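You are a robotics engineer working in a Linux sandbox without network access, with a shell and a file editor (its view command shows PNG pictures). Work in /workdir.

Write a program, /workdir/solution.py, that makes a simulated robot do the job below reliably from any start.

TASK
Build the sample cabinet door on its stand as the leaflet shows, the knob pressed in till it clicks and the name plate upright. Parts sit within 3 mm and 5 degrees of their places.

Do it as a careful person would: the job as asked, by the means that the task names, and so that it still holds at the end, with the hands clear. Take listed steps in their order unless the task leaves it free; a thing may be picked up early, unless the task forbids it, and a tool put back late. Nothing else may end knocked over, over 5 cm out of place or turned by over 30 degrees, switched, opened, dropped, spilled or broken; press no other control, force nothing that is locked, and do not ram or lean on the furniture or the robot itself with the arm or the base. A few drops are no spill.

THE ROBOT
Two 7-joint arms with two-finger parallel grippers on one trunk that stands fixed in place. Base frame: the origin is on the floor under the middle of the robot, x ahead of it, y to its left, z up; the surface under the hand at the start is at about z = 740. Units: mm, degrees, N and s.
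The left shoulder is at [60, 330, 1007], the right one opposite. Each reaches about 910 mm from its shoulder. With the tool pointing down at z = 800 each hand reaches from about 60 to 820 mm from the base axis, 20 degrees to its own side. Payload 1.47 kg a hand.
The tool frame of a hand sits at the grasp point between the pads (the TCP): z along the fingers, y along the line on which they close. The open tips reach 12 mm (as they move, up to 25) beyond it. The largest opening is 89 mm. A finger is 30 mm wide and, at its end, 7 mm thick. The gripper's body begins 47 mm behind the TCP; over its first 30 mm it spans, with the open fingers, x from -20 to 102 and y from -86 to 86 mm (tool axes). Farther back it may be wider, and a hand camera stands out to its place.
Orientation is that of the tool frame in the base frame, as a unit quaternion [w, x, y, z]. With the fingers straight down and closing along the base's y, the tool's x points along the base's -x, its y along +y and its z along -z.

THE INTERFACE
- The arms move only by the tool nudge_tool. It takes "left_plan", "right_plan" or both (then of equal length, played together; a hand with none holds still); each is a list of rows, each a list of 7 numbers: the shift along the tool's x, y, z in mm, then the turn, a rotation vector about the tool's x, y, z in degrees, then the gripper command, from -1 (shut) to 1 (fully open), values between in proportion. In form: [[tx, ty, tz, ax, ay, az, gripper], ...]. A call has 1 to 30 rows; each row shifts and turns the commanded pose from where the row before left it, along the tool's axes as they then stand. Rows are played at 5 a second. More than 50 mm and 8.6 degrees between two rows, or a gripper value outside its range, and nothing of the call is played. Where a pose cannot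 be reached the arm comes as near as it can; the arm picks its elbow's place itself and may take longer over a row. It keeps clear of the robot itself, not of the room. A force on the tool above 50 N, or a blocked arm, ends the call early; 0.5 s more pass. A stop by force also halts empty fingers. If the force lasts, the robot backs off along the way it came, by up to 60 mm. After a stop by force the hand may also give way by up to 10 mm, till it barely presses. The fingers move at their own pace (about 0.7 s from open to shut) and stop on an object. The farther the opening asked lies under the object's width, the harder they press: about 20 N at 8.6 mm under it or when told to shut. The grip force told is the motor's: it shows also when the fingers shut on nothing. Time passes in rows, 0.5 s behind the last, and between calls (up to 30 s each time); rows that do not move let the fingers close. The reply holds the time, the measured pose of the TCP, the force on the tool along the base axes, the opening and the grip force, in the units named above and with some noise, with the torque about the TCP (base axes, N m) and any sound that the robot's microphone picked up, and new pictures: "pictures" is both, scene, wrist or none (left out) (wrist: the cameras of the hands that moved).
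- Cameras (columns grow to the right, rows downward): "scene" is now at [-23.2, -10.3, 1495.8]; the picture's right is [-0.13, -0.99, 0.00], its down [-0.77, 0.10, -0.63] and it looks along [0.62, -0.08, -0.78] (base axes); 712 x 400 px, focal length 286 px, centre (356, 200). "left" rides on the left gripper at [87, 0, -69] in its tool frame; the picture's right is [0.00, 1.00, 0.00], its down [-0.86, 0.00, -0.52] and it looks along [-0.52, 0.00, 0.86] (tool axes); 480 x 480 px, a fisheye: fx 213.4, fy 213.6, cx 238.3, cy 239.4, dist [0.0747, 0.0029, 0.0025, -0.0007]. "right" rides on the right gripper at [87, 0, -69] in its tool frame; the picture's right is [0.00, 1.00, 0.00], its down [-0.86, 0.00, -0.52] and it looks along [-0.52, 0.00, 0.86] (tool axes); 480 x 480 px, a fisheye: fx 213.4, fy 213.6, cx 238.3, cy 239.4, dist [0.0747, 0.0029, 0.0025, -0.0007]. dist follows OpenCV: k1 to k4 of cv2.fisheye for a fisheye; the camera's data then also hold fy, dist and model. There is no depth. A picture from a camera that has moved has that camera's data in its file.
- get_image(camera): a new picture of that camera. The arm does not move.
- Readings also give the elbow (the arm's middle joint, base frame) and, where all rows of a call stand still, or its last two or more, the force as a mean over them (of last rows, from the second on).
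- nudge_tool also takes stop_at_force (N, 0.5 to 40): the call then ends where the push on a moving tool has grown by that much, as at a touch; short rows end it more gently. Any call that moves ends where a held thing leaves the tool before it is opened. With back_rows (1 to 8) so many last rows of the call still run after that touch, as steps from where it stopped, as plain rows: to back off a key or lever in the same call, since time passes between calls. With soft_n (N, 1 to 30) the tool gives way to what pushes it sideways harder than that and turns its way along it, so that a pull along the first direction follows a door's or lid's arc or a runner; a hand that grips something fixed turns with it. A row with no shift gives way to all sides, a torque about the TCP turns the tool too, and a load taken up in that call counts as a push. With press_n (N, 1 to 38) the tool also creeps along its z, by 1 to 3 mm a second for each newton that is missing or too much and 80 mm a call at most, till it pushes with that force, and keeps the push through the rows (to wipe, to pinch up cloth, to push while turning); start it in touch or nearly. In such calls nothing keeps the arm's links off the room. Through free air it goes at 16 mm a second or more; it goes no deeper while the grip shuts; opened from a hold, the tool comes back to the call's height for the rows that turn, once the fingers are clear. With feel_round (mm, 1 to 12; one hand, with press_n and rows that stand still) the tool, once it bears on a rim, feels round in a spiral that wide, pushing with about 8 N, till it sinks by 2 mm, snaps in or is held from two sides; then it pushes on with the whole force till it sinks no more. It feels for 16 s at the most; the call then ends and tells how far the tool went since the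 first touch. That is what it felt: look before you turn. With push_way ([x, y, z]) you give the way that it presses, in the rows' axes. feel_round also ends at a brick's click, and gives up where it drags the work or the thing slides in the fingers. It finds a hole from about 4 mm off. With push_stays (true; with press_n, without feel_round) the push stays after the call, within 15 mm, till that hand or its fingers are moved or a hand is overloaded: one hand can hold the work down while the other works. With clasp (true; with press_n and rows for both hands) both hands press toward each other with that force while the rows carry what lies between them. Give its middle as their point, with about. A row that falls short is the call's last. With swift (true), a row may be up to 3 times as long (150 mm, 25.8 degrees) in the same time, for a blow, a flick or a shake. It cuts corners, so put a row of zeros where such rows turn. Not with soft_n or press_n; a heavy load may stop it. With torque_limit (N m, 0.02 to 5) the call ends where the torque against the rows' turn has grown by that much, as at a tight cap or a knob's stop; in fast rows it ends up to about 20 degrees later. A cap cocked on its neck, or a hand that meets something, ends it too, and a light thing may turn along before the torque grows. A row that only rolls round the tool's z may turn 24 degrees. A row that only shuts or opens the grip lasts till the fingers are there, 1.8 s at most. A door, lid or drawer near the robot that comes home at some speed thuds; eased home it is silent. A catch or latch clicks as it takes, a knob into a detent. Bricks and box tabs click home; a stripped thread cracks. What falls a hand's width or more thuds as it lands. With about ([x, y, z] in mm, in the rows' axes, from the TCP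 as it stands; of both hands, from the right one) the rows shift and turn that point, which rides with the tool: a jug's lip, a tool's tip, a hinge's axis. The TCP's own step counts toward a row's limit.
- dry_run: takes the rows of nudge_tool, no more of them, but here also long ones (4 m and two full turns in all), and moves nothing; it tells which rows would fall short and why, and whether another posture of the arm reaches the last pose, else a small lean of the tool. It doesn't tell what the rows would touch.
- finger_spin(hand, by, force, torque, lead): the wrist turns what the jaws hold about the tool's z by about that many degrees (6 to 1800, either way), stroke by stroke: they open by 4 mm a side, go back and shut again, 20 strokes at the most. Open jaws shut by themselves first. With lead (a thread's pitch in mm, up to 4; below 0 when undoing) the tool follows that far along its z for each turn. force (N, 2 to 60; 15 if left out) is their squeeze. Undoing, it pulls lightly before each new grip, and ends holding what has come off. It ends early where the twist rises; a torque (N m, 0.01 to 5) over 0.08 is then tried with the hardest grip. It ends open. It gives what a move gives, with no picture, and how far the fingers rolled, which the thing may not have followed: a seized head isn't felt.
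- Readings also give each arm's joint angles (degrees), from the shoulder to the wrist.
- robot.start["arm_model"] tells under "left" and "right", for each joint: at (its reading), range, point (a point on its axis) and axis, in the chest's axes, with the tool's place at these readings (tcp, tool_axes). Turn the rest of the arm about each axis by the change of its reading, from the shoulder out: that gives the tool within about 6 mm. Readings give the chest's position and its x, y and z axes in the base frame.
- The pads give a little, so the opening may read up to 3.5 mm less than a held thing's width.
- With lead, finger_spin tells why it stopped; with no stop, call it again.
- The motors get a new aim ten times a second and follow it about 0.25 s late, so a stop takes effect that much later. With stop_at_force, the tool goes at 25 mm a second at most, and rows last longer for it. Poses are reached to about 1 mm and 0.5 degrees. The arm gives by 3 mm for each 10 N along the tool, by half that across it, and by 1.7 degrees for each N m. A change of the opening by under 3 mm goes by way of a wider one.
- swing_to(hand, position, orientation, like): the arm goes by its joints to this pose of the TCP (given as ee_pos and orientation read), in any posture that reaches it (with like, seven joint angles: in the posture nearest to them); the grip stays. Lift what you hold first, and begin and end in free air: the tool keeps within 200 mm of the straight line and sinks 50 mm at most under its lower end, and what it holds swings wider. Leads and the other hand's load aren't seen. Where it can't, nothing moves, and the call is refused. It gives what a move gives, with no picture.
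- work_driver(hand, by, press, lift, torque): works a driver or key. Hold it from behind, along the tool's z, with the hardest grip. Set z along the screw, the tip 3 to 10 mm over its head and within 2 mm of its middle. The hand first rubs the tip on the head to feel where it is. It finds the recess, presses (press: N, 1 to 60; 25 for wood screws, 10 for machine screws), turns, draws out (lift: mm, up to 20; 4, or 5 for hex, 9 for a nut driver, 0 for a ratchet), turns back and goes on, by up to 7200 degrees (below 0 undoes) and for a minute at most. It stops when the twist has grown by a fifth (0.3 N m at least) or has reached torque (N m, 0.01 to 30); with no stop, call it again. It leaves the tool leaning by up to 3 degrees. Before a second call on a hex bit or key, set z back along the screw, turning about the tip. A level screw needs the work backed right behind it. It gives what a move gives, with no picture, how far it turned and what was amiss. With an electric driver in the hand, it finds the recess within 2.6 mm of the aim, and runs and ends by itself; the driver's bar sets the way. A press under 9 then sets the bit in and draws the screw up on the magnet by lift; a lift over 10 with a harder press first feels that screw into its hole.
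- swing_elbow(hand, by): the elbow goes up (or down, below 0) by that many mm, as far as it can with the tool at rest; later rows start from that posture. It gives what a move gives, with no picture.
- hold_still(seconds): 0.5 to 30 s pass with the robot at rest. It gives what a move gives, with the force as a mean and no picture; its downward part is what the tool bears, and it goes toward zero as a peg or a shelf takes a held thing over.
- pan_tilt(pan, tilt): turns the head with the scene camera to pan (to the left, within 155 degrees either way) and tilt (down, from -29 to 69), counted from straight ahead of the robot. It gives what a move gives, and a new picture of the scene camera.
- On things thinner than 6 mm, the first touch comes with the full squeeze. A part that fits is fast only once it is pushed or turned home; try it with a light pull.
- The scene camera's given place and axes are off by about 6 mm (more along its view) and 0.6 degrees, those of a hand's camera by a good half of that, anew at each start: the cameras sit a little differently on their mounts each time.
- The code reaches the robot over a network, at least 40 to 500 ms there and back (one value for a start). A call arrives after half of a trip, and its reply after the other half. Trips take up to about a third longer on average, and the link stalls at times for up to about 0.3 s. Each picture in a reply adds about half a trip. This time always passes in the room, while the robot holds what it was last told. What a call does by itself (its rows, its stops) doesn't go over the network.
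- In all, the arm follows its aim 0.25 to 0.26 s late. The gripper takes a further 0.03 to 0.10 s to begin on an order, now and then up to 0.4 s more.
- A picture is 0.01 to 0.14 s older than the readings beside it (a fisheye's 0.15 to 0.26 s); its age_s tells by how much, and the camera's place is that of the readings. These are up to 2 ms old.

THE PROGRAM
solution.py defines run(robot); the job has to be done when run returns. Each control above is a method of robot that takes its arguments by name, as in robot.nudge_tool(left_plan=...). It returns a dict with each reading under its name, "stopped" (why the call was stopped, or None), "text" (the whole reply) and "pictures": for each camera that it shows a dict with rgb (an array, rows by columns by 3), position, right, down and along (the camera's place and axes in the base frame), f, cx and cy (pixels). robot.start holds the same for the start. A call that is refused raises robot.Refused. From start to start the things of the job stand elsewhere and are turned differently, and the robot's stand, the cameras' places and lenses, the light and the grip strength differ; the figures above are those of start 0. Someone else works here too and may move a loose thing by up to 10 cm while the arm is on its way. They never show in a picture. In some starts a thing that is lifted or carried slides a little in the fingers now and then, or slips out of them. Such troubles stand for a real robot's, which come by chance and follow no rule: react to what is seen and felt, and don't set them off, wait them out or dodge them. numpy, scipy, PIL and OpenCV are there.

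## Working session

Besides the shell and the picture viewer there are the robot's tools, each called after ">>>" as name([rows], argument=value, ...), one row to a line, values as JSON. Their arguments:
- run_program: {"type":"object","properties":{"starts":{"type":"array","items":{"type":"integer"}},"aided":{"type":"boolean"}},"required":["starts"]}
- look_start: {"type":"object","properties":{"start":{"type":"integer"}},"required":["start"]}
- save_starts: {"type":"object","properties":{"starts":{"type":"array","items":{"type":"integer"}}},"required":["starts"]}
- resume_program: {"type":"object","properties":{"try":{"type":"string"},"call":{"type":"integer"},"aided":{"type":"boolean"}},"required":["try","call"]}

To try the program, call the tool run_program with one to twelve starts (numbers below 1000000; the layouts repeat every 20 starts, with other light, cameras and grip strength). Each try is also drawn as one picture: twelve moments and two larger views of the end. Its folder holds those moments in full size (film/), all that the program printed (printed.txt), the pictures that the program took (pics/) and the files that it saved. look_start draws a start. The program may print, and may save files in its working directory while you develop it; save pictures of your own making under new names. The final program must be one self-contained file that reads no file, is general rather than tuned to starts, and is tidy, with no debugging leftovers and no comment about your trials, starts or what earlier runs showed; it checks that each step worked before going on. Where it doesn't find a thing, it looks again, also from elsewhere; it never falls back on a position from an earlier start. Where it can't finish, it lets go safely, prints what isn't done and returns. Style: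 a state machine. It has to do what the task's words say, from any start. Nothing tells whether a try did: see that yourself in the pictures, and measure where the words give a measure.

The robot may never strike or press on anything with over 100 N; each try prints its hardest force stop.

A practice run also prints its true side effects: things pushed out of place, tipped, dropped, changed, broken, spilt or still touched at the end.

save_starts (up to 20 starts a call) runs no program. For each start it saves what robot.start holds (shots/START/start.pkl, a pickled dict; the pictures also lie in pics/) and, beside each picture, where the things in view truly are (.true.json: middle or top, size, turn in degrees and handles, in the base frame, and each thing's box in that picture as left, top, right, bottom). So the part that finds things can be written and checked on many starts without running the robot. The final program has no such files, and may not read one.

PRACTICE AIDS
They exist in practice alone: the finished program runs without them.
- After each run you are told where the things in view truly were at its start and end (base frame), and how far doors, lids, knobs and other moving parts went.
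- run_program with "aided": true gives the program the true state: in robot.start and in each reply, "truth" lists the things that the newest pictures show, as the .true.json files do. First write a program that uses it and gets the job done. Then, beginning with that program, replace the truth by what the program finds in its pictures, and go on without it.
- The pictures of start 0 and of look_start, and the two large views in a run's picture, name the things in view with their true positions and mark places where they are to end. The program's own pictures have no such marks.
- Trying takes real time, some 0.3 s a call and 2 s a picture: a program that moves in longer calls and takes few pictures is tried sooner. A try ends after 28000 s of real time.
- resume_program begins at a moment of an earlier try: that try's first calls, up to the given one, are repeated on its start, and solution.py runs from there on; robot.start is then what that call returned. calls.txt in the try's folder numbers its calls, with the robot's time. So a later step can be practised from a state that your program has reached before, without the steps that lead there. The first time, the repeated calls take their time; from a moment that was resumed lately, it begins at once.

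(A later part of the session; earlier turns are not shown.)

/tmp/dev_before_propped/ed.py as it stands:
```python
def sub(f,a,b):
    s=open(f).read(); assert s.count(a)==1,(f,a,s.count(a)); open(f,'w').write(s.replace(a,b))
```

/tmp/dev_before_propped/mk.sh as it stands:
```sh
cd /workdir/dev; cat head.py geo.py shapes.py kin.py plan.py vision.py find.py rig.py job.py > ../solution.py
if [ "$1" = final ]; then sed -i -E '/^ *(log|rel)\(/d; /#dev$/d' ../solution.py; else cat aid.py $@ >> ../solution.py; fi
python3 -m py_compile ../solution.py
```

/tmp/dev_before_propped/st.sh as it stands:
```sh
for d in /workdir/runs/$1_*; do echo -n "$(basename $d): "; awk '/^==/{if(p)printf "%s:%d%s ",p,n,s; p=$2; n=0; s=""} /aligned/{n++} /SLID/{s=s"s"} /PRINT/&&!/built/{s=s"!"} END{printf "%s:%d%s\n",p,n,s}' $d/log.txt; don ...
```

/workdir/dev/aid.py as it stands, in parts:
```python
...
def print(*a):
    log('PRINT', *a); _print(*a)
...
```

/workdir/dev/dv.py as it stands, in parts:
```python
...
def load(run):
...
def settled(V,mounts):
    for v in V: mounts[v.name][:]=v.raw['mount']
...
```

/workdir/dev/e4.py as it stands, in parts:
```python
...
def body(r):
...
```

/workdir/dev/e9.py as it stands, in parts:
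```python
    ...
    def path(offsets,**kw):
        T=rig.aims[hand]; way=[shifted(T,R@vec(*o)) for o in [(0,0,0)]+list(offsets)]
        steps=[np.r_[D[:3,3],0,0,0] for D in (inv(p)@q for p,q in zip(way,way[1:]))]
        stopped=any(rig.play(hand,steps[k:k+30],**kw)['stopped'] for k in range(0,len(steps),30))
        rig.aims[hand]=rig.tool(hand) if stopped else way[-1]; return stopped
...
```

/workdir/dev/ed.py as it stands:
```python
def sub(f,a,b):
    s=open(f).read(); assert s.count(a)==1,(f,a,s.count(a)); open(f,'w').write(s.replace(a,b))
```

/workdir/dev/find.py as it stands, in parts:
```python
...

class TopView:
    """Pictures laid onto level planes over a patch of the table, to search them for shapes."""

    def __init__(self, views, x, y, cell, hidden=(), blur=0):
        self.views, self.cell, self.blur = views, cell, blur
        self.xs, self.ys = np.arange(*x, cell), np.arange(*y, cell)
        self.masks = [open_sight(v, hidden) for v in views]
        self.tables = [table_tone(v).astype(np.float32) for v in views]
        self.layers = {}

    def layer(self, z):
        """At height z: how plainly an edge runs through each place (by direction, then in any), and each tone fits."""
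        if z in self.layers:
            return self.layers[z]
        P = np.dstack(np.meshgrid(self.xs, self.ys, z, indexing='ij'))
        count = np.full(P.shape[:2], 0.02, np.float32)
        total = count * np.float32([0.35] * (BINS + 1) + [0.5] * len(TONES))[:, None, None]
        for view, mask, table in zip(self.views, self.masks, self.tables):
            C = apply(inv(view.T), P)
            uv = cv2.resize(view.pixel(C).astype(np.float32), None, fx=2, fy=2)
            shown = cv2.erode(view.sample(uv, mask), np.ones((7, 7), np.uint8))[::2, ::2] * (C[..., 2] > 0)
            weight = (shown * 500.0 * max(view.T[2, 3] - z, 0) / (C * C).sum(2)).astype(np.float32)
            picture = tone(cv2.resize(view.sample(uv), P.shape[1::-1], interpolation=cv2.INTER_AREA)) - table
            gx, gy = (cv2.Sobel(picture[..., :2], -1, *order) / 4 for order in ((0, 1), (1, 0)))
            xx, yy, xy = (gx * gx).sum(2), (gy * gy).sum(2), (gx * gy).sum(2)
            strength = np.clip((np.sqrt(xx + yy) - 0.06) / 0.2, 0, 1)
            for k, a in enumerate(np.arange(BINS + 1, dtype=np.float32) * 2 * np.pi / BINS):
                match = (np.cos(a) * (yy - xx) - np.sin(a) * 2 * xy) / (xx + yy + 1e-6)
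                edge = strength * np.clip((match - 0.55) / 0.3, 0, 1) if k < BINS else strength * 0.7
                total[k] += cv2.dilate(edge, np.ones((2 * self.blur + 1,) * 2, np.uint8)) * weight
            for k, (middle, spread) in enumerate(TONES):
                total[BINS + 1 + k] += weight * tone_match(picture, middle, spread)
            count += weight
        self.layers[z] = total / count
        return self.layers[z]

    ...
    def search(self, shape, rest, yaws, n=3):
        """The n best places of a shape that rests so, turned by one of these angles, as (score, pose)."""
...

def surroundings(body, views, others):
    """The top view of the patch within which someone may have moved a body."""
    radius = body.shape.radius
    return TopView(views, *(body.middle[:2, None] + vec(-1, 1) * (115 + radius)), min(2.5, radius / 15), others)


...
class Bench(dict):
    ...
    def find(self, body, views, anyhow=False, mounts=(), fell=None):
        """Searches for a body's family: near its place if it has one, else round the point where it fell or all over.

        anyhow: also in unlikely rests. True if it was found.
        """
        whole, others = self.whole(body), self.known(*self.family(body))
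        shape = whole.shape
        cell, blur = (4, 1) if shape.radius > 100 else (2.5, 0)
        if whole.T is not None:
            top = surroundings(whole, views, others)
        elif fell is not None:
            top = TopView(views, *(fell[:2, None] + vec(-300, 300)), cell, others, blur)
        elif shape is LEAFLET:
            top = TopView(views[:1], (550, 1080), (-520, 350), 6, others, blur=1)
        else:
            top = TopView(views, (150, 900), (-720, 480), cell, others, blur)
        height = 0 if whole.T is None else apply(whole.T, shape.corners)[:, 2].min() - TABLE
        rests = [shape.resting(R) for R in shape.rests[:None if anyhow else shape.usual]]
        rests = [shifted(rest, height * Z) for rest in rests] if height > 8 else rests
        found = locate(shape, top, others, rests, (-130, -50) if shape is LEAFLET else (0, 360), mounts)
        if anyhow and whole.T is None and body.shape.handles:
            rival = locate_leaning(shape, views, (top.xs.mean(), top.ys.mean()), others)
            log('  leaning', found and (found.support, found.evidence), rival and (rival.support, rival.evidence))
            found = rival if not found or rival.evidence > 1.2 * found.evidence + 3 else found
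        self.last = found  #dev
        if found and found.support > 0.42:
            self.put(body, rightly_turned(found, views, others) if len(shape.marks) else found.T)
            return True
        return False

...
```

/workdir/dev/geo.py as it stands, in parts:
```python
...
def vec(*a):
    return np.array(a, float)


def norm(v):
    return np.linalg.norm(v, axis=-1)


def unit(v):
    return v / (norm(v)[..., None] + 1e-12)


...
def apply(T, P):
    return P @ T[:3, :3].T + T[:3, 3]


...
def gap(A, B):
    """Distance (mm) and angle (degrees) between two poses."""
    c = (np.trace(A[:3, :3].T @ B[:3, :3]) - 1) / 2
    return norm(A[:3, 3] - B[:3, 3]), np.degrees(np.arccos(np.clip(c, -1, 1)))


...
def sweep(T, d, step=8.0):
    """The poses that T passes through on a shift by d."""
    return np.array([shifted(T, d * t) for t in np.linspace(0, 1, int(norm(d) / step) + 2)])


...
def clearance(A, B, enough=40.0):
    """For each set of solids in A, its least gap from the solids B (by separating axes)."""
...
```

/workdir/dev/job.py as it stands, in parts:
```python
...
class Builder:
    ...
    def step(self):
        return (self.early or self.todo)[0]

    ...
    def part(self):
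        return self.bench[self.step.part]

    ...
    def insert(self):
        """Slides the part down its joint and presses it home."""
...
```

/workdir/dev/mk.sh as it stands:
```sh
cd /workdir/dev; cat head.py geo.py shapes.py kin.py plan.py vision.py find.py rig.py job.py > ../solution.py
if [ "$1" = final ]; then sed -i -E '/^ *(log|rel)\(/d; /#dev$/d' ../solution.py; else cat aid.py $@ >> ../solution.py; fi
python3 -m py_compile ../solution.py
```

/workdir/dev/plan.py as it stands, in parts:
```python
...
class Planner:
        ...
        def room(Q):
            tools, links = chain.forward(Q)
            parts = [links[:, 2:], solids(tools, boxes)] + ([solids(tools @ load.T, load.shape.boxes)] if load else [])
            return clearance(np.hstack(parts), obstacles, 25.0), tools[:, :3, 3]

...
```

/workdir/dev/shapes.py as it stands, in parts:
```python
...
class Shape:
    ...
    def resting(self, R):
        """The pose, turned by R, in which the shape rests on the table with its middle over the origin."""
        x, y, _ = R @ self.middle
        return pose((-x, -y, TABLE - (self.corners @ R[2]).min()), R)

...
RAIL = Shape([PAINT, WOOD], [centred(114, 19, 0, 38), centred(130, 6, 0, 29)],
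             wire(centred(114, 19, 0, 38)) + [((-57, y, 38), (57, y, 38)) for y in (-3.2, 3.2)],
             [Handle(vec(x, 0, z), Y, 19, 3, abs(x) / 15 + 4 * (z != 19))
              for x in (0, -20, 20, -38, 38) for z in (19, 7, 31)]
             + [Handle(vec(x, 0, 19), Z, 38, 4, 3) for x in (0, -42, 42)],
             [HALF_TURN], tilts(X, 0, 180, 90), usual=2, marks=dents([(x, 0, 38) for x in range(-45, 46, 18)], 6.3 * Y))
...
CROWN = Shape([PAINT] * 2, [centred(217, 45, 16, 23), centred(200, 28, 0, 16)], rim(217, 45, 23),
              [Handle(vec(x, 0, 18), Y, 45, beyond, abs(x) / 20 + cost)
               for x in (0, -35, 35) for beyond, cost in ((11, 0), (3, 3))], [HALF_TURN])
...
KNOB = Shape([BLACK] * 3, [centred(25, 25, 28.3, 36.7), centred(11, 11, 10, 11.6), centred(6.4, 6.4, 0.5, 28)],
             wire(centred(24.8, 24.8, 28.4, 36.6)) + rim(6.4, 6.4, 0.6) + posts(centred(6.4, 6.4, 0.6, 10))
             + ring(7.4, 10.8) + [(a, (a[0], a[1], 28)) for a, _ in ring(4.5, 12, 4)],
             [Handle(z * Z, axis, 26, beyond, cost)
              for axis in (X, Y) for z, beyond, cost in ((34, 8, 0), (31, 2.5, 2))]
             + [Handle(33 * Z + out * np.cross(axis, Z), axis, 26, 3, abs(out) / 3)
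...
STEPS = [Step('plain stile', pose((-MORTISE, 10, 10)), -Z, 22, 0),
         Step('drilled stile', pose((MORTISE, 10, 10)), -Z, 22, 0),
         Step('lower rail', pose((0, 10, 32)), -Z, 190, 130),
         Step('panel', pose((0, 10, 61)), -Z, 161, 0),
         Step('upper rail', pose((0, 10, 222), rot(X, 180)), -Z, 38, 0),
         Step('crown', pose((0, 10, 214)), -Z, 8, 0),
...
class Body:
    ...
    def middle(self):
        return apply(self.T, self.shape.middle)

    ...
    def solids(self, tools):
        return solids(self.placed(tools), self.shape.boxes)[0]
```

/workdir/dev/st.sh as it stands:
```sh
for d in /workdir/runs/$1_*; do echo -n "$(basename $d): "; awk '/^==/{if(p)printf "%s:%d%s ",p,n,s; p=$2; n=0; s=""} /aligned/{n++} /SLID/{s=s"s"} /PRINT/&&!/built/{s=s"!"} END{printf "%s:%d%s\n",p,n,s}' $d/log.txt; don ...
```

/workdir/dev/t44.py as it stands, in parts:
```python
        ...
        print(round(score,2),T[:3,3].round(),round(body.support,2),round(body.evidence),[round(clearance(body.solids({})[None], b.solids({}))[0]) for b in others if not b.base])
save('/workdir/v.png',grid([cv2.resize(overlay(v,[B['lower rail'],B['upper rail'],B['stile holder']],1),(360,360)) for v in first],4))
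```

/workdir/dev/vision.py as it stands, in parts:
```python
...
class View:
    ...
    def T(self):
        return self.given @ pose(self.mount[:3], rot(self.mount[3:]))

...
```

View /workdir/v.png

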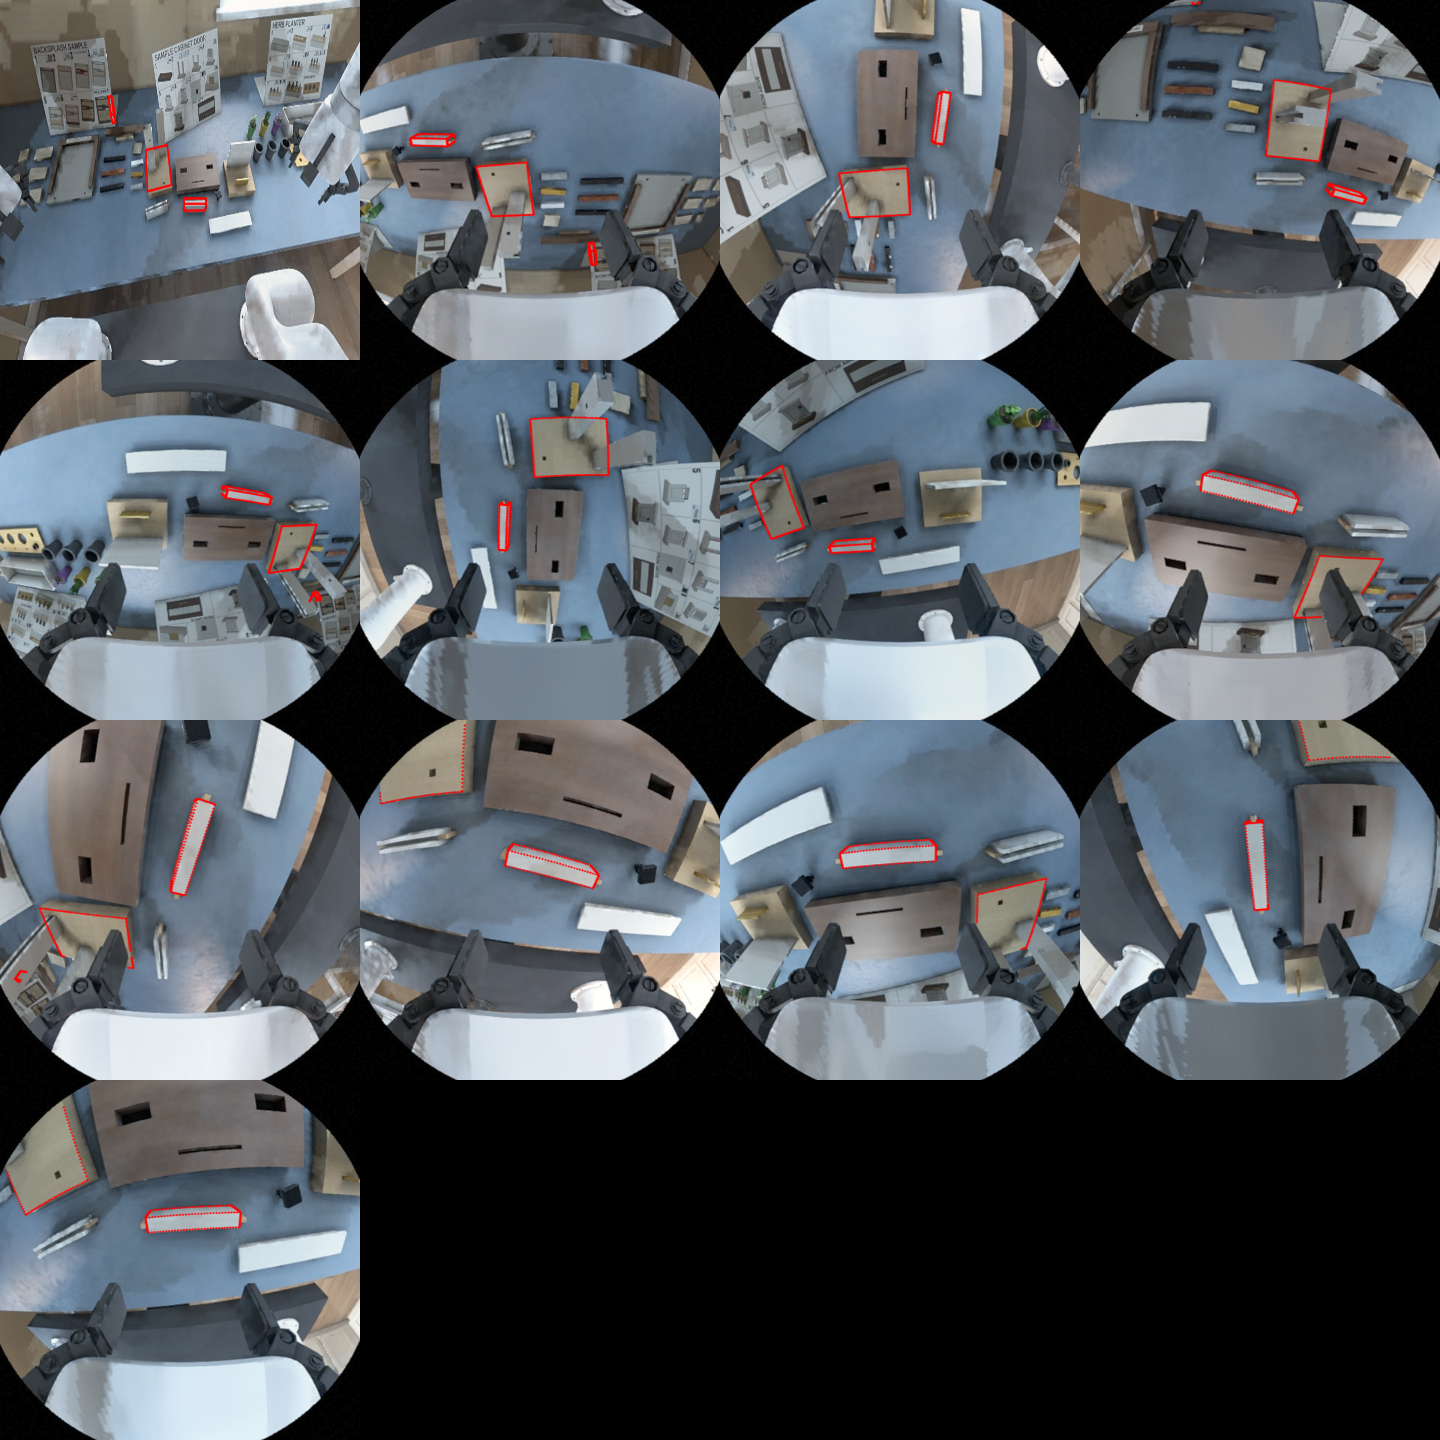

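```bash
cd /workdir/dev; export OMP_NUM_THREADS=1; cat > t45.py <<'E'
# ranks of the true hits in the first surveys, with and without a prior for places seen little
from dv import *
log=lambda *a:None
src=open('find.py').read(); a=src.index('class TopView'); b=src.index('def surroundings')
Old=TopView
exec(src[a:b].replace("        self.layers[z] = total / count\n","""        self.layers[z] = total / (count + 0.04 * count.max())\n"""))
New=TopView
for run in sys.argv[1:]:
    V,m=load(run); n=next(k for k,v in enumerate(V) if 'survey' not in v.tag); settled(V[:n+3],m); B=V[n].bench(); first=V[:n]
    if run=='43.124': B['upper rail'].T=V[80].bench()['upper rail'].T
    for cls in (Old,New):
        out=[]
        for name,shape,skip in (('crown',CROWN,('crown','rail','knob')),('rail',RAIL,('rail','knob')),('knob',KNOB,('knob',))):
            others=[B[k] for k in B if not any(s in k for s in skip) and B[k].T is not None]
            cell,blur=(4,1) if shape.radius>100 else (2.5,0)
            top=cls(first,(150,900),(-720,480),cell,others,blur); steps = int(360 / min(15, np.degrees(1.5 * top.cell / shape.radius))) + 2
            hits=sorted([h for R in shape.rests[:shape.usual] for h in top.search(shape,shape.resting(R),np.linspace(0,360,steps),10)],key=lambda h:-h[0])
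            true=[B[k].middle for k in B if name in k and B[k].T is not None]; mid=[apply(T,shape.middle) for s,T in hits]
            ts=[max([s for (s,T),p in zip(hits,mid) if norm(p-t)<12],default=0) for t in true]
            f=next(((s,p) for (s,T),p in zip(hits,mid) if all(norm(p-t)>40 for t in true)),(0,np.zeros(3)))
            out.append('%s %s f%.2f@%d,%d'%(name[0],' '.join('%.2f'%s for s in ts),f[0],*f[1][:2]))
        print(run,'ON'[cls is New],' | '.join(out),flush=True)
E
nohup nice python3 t45.py 43.124 43.120 43.121 43.122 43.123 43.125 43.126 43.127 43.128 43.129 43.130 43.131 40.114 40.115 40.116 40.118 40.112 40.119 > a.txt 2>&1 &
ls /workdir/runs | grep 043_; cat > e14.py <<'E'


def drive(b, state):
    while state.__name__ not in ('choose', 'go_on', 'give_up') or b.part.hand:
        try: state = state()
        except Trouble as t:
            print('trouble', t); b.troubles += 1; state = b.recover
def experiment(b):
    global ways_out
    drive(b, b.survey)
    if b.stand.middle[1] > 100 or b.bench['knob'].middle[0] > b.stand.middle[0] + 20:
        b.survey, again = b.choose, b.survey
        def first():
            b.survey = again
            return b.choose
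        b.survey = first
        return b.run()
    rng = np.random.default_rng(1); b.early = []
    def anyway(body, others):
        found = []
        for axis in (*body.T[:3, :3].T, *-body.T[:3, :3].T):
            way = unit(axis * (1, 1, 0)); room = clearance(solids(sweep(body.T, 70 * way), body.shape.boxes), others)
            if abs(axis[2]) < 0.6 and room.min() > 0 and (body.middle + 70 * way)[0] > 290: found.append((rng.uniform(0, 60), way, 70.0))
        return found
    ways_out = anyway
    for k in (2, 4, 5, 6, 2, 4, 6):
        b.todo = [STEPS[k]]; b.troubles = 1; part = b.part
        if k == 6: drive(b, b.examine)
        if part.T is None: continue
        drive(b, b.shove); T = part.T
        drive(b, b.examine)
        log('PUSHED', b.step.part, part.T is not None and T is not None and vec(*gap(T, part.T)))
E
sh mk.sh e14.py
```

```text
043_start109
043_start120
043_start121
043_start122
043_start123
043_start124
043_start125
043_start126
043_start127
043_start128
043_start129
043_start130
```

>>> run_program(starts=[121,128,2,3], aided=true)

```text
start 121: the program ran to its end; ended at 629 s after 458 calls; force stops 0; side effects: none; picture: runs/044_start121/film.png
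truly, at the start (base frame, mm): sample stand middle [348.0, 147.0, 756.0], turned -98.0 degrees; plain stile middle [595.0, 36.0, 854.0], turned -102.0 degrees; drilled stile middle [556.0, 111.0, 854.0], turned -102.0 degrees; door rail middle [300.0, -314.0, 759.0], turned 0.0 degrees; door rail middle [390.0, -75.0, 759.0], turned -92.0 degrees; door panel middle [578.0, -307.0, 814.0], turned -108.0 degrees; crown moulding middle [295.0, -149.0, 751.0], turned -95.0 degrees; name plate middle [507.0, -284.0, 773.0], turned -108.0 degrees; square knob middle [512.0, -92.0, 758.0], turned 103.0 degrees; slate strip middle [476.0, 237.0, 746.0], turned -87.0 degrees; amber strip middle [526.0, 237.0, 746.0], turned -94.0 degrees; pearl strip middle [576.0, 237.0, 746.0], turned -88.0 degrees; panel holder middle [545.0, -296.0, 754.0], turned -108.0 degrees; stile holder middle [545.0, 80.0, 755.0], turned -102.0 degrees; black strip middle [491.0, 377.0, 746.0], turned -88.0 degrees; copper strip middle [551.0, 377.0, 746.0], turned -89.0 degrees
truly, at the end (base frame, mm): sample stand middle [348.0, 147.0, 756.0], turned -98.0 degrees; plain stile middle [368.0, 221.0, 856.0], turned -98.0 degrees; drilled stile middle [347.0, 70.0, 856.0], turned -97.0 degrees; door rail middle [358.0, 145.0, 791.0], turned -98.0 degrees; door rail middle [358.0, 145.0, 943.0], turned -97.0 degrees; door panel middle [358.0, 146.0, 867.0], turned -98.0 degrees; crown moulding middle [358.0, 146.0, 965.0], turned -98.0 degrees; name plate middle [306.0, 153.0, 775.0], turned -98.0 degrees; square knob middle [330.0, 67.0, 917.0], turned 74.0 degrees; wick cup middle [516.0, -486.0, 769.0], turned -90.0 degrees; black strip middle [491.0, 377.0, 746.0], turned -88.0 degrees
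The door is built.

start 128: the program ran to its end; ended at 769 s after 530 calls; force stops 0; side effects: none; picture: runs/044_start128/film.png
truly, at the start (base frame, mm): sample stand middle [523.0, -32.0, 756.0], turned -91.0 degrees; plain stile middle [562.0, 146.0, 854.0], turned -103.0 degrees; drilled stile middle [525.0, 222.0, 854.0], turned -103.0 degrees; door rail middle [412.0, -265.0, 759.0], turned 8.0 degrees; door rail middle [411.0, 1.0, 759.0], turned -91.0 degrees; door panel middle [597.0, -268.0, 814.0], turned -91.0 degrees; crown moulding middle [314.0, -49.0, 751.0], turned 77.0 degrees; name plate middle [522.0, -267.0, 773.0], turned -91.0 degrees; square knob middle [664.0, -44.0, 758.0], turned -9.0 degrees; stile holder middle [513.0, 191.0, 755.0], turned -103.0 degrees; panel holder middle [562.0, -267.0, 754.0], turned -91.0 degrees; slate strip middle [526.0, 337.0, 746.0], turned -87.0 degrees; amber strip middle [576.0, 337.0, 746.0], turned -94.0 degrees; wick cup middle [566.0, -386.0, 769.0], turned -90.0 degrees; pearl strip middle [626.0, 337.0, 746.0], turned -88.0 degrees; basil pot middle [671.0, -386.0, 791.0], turned -90.0 degrees
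truly, at the end (base frame, mm): sample stand middle [523.0, -32.0, 756.0], turned -91.0 degrees; plain stile middle [534.0, 44.0, 856.0], turned -91.0 degrees; drilled stile middle [532.0, -109.0, 856.0], turned -90.0 degrees; door rail middle [533.0, -33.0, 791.0], turned -90.0 degrees; door rail middle [533.0, -32.0, 943.0], turned -90.0 degrees; door panel middle [533.0, -33.0, 867.0], turned -90.0 degrees; crown moulding middle [533.0, -32.0, 965.0], turned 89.0 degrees; name plate middle [481.0, -32.0, 775.0], turned -91.0 degrees; square knob middle [515.0, -114.0, 917.0], turned 90.0 degrees
The door is built.

start 2: the program ran to its end; ended at 386 s after 223 calls; force stops 0; side effects: none; picture: runs/044_start2/film.png
truly, at the start (base frame, mm): sample stand middle [498.0, -82.0, 756.0], turned -91.0 degrees; plain stile middle [578.0, 124.0, 854.0], turned -96.0 degrees; drilled stile middle [532.0, 195.0, 854.0], turned -96.0 degrees; door rail middle [362.0, -290.0, 759.0], turned -84.0 degrees; door rail middle [351.0, -45.0, 759.0], turned -75.0 degrees; door panel middle [524.0, -297.0, 814.0], turned -84.0 degrees; crown moulding middle [276.0, -142.0, 751.0], turned -92.0 degrees; name plate middle [450.0, -305.0, 773.0], turned -84.0 degrees; square knob middle [397.0, 183.0, 758.0], turned 136.0 degrees; stile holder middle [523.0, 163.0, 755.0], turned -96.0 degrees; slate strip middle [476.0, 287.0, 746.0], turned -87.0 degrees; amber strip middle [526.0, 287.0, 746.0], turned -94.0 degrees; pearl strip middle [576.0, 287.0, 746.0], turned -88.0 degrees; square stone tile middle [641.0, 287.0, 746.0], turned -96.0 degrees; black strip middle [491.0, 427.0, 746.0], turned -88.0 degrees; copper strip middle [551.0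, 427.0, 746.0], turned -89.0 degrees
truly, at the end (base frame, mm): sample stand middle [498.0, -82.0, 756.0], turned -91.0 degrees; plain stile middle [578.0, 124.0, 854.0], turned -96.0 degrees; drilled stile middle [532.0, 195.0, 854.0], turned -96.0 degrees; door rail middle [300.0, -366.0, 759.0], turned -83.0 degrees; door rail middle [397.0, 41.0, 759.0], turned -75.0 degrees; door panel middle [524.0, -297.0, 814.0], turned -84.0 degrees; crown moulding middle [276.0, -142.0, 751.0], turned -92.0 degrees; name plate middle [450.0, -305.0, 773.0], turned -84.0 degrees; square knob middle [375.0, 159.0, 758.0], turned 133.0 degrees; slate strip middle [476.0, 287.0, 746.0], turned -87.0 degrees; stile holder middle [523.0, 163.0, 755.0], turned -96.0 degrees; amber strip middle [526.0, 287.0, 746.0], turned -94.0 degrees; pearl strip middle [576.0, 287.0, 746.0], turned -88.0 degrees; black strip middle [491.0, 427.0, 746.0], turned -88.0 degrees; square stone tile middle [641.0, 287.0, 746.0], turned -96.0 degrees; copper strip middle [551.0, 427.0, 746.0], turned -89.0 degrees
trouble no grasp serves

start 3: the program ran to its end; ended at 356 s after 218 calls; force stops 0; side effects: none; picture: runs/044_start3/film.png
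truly, at the start (base frame, mm): sample stand middle [479.0, -129.0, 756.0], turned -99.0 degrees; plain stile middle [603.0, 66.0, 854.0], turned -91.0 degrees; drilled stile middle [552.0, 133.0, 854.0], turned -91.0 degrees; door rail middle [289.0, 45.0, 759.0], turned 103.0 degrees; door rail middle [365.0, -83.0, 759.0], turned -88.0 degrees; door panel middle [488.0, -356.0, 814.0], turned -96.0 degrees; crown moulding middle [274.0, -172.0, 751.0], turned 106.0 degrees; name plate middle [413.0, -349.0, 773.0], turned -96.0 degrees; square knob middle [392.0, 49.0, 758.0], turned -84.0 degrees; stile holder middle [546.0, 100.0, 755.0], turned -91.0 degrees; panel holder middle [453.0, -353.0, 754.0], turned -96.0 degrees; slate strip middle [476.0, 237.0, 746.0], turned -87.0 degrees; amber strip middle [526.0, 237.0, 746.0], turned -94.0 degrees; pearl strip middle [576.0, 237.0, 746.0], turned -88.0 degrees; square stone tile middle [641.0, 237.0, 746.0], turned -96.0 degrees; black strip middle [491.0, 377.0, 746.0], turned -88.0 degrees
truly, at the end (base frame, mm): 
trouble no grasp serves
trouble no grasp serves
```

```bash
cd /workdir/dev; cat a.txt; for s in 2 3; do grep -h "push\|PUSHED\|REFUSED\|  !" ../runs/044_start$s/log.txt | cut -c1-200; done; grep -h REFUSED ../runs/044_start12*/log.txt | cut -c1-600; sh st.sh 044
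```

```text
43.124 O c 1.00 f0.49@890,476 | r 0.60 0.46 f0.51@877,355 | k 0.76 f0.55@567,-515
43.124 N c 0.87 f0.34@418,-176 | r 0.56 0.49 f0.15@415,-75 | k 0.69 f0.28@647,277
43.120 O c 0.99 f0.37@630,-148 | r 0.61 0.58 f0.35@895,412 | k 0.71 f0.45@702,402
43.120 N c 0.91 f0.32@414,-72 | r 0.54 0.55 f0.14@670,242 | k 0.50 f0.24@595,350
43.121 O c 0.98 f0.56@286,-220 | r 0.66 0.61 f0.41@795,57 | k 0.66 f0.38@612,430
43.121 N c 0.87 f0.48@286,-220 | r 0.51 0.56 f0.14@190,307 | k 0.56 f0.27@185,50
43.122 O c 1.00 f0.47@770,-696 | r 0.59 0.70 f0.42@810,72 | k 0.74 f0.40@610,377
43.122 N c 0.90 f0.25@366,-84 | r 0.51 0.65 f0.15@575,282 | k 0.64 f0.25@610,377
43.123 O c 1.00 f0.40@862,-660 | r 0.49 0.61 f0.52@890,425 | k 0.84 f0.43@509,470
43.123 N c 0.90 f0.32@362,-64 | r 0.49 0.57 f0.14@692,315 | k 0.76 f0.26@522,-462
43.125 O c 1.00 f0.44@858,-648 | r 0.63 0.56 f0.38@830,-320 | k 0.85 f0.44@522,-577
43.125 N c 0.88 f0.30@366,-124 | r 0.54 0.52 f0.15@575,210 | k 0.79 f0.24@600,345
43.126 O c 0.92 f0.50@734,-720 | r 0.51 0.66 f0.49@897,-232 | k 0.70 f0.42@650,477
43.126 N c 0.74 f0.30@406,96 | r 0.45 0.60 f0.13@767,-240 | k 0.61 f0.22@650,477
43.127 O c 0.99 f0.46@898,-688 | r 0.50 0.65 f0.40@787,-300 | k 0.69 f0.40@575,-530
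43.127 N c 0.88 f0.27@430,-76 | r 0.43 0.61 f0.12@267,-130 | k 0.61 f0.25@565,-422
43.128 O c 0.98 f0.44@818,-648 | r 0.56 0.61 f0.39@805,85 | k 0.73 f0.42@657,477
43.128 N c 0.89 f0.25@418,28 | r 0.49 0.57 f0.18@620,315 | k 0.54 f0.22@232,-90
43.129 O c 1.00 f0.40@818,-76 | r 0.65 0.66 f0.37@865,307 | k 0.75 f0.42@650,295
43.129 N c 0.91 f0.28@430,-188 | r 0.52 0.62 f0.15@755,477 | k 0.61 f0.31@647,255
43.130 O c 1.00 f0.53@302,-100 | r 0.61 0.63 f0.40@735,-310 | k 0.79 f0.41@610,422
43.130 N c 0.91 f0.49@302,-100 | r 0.52 0.58 f0.17@735,-315 | k 0.71 f0.25@492,322
Traceback (most recent call last):
  File "/workdir/dev/t45.py", line 9, in <module>
    V,m=load(run); n=next(k for k,v in enumerate(V) if 'survey' not in v.tag); settled(V[:n+3],m); B=V[n].bench(); first=V[:n]
        ~~~~^^^^^
  File "/workdir/dev/dv.py", line 30, in load
    S=pickle.load(open(glob.glob("/workdir/runs/%s/shots.pkl"%("%03d_*"%int(run) if str(run).isdigit() else "%03d_start%s"%(int(run.split(".")[0]),run.split(".")[1])))[0],'rb'))
                       ~~~~~~~~~~~~~~~~~~~~~~~~~~~~~~~~~~~~~~~~~~~~~~~~~~~~~~~~~~~~~~~~~~~~~~~~~~~~~~~~~~~~~~~~~~~~~~~~~~~~~~~~~~~~~~~~~~~~~~~~~~~~~~~~~~~~~~~~~~~~~~~~^^^
IndexError: list index out of range
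== push lower rail right [ 0.1 -1.  -0. ] 70.0 -15.35
  pushed 78.0 [0.0, -0.2, -0.8]
PUSHED lower rail [2.7 0.4]
== push upper rail right [-0.3  1.   0. ] 70.0 -15.26
  pushed 78.0 [-0.8, 0.2, -0.4]
PUSHED upper rail [1.1 0.8]
PUSHED crown [0.  0.1]
== push knob left [-0.7 -0.7 -0. ] 70.0 -6.2
  pushed 78.0 [1.2, 0.1, 0.2]
PUSHED knob [ 38. 180.]
== push lower rail right [-1.  -0.1  0. ] 70.0 -6.7
  pushed 78.0 [0.0, -0.6, 0.0]
PUSHED lower rail [0.9 1.2]
== push upper rail left [ 1.   0.3 -0. ] 70.0 -11.68
  pushed 78.0 [-0.1, 0.4, 0.6]
PUSHED upper rail [2.6 1. ]
== push knob left [ 0.7  0.7 -0. ] 70.0 -13.08
  pushed 40.34 [-0.4, 0.1, 1.0]
PUSHED knob [  2.2 177.7]
== push lower rail left [1.  0.2 0. ] 70.0 -15.1
  pushed 78.0 [-0.1, -0.8, -0.7]
PUSHED lower rail [2.  0.5]
PUSHED upper rail [0.3 0.1]
== push crown right [ 0.3 -1.   0. ] 70.0 -15.29
  pushed 78.0 [0.3, -0.6, 0.3]
PUSHED crown [1.6 0.1]
== push knob left [-0.1  1.  -0. ] 70.0 -4.11
  pushed 78.0 [-0.2, -1.1, 0.9]
PUSHED knob [ 37.3 180. ]
PUSHED lower rail [0.5 0.1]
== push upper rail right [-1. -0. -0.] 70.0 -8.05
  pushed 78.0 [1.3, 0.5, -0.5]
PUSHED upper rail [3.2 0.5]
== push knob left [ 0.1 -1.  -0. ] 70.0 -11.26
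  pushed 78.0 [0.3, -0.2, -0.2]
PUSHED knob [  7.2 178.1]
044_start121: plain:1 drilled:1 lower:1 panel:1 upper:1 crown:2 knob:1 name:1
044_start128: plain:4 drilled:10 lower:1s panel:1 upper:1 crown:2 knob:1 name:1s
044_start2: push:0 push:0! push:0 push:0 push:0 push:0
044_start3: push:0! push:0 push:0! push:0 push:0
```

```bash
cd /workdir/dev; export OMP_NUM_THREADS=1; cat > /tmp/p3.py <<'E'
import sys; sys.path.insert(0,'/workdir/dev')
from ed import sub
sub('find.py', '''    """Pictures laid onto level planes over a patch of the table, to search them for shapes."""

    def __init__(self, views, x, y, cell, hidden=(), blur=0):
        self.views, self.cell, self.blur = views, cell, blur
''', '''    """Pictures laid onto level planes over a patch of the table, to search them for shapes.

    With doubt, places that show in few pictures or only from afar count for less.
    """

    def __init__(self, views, x, y, cell, hidden=(), blur=0, doubt=0.0):
        self.views, self.cell, self.blur, self.doubt = views, cell, blur, doubt
''')
sub('find.py', "self.layers[z] = total / count\n", "self.layers[z] = total / (count + self.doubt * len(self.views))\n")
sub('find.py', "vec(-300, 300)), cell, others, blur)", "vec(-300, 300)), cell, others, blur, 0.015)")
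sub('find.py', "(150, 900), (-720, 480), cell, others, blur)", "(150, 900), (-720, 480), cell, others, blur, 0.03)")
E
python3 /tmp/p3.py; sh mk.sh
```

```text
(no output)
```

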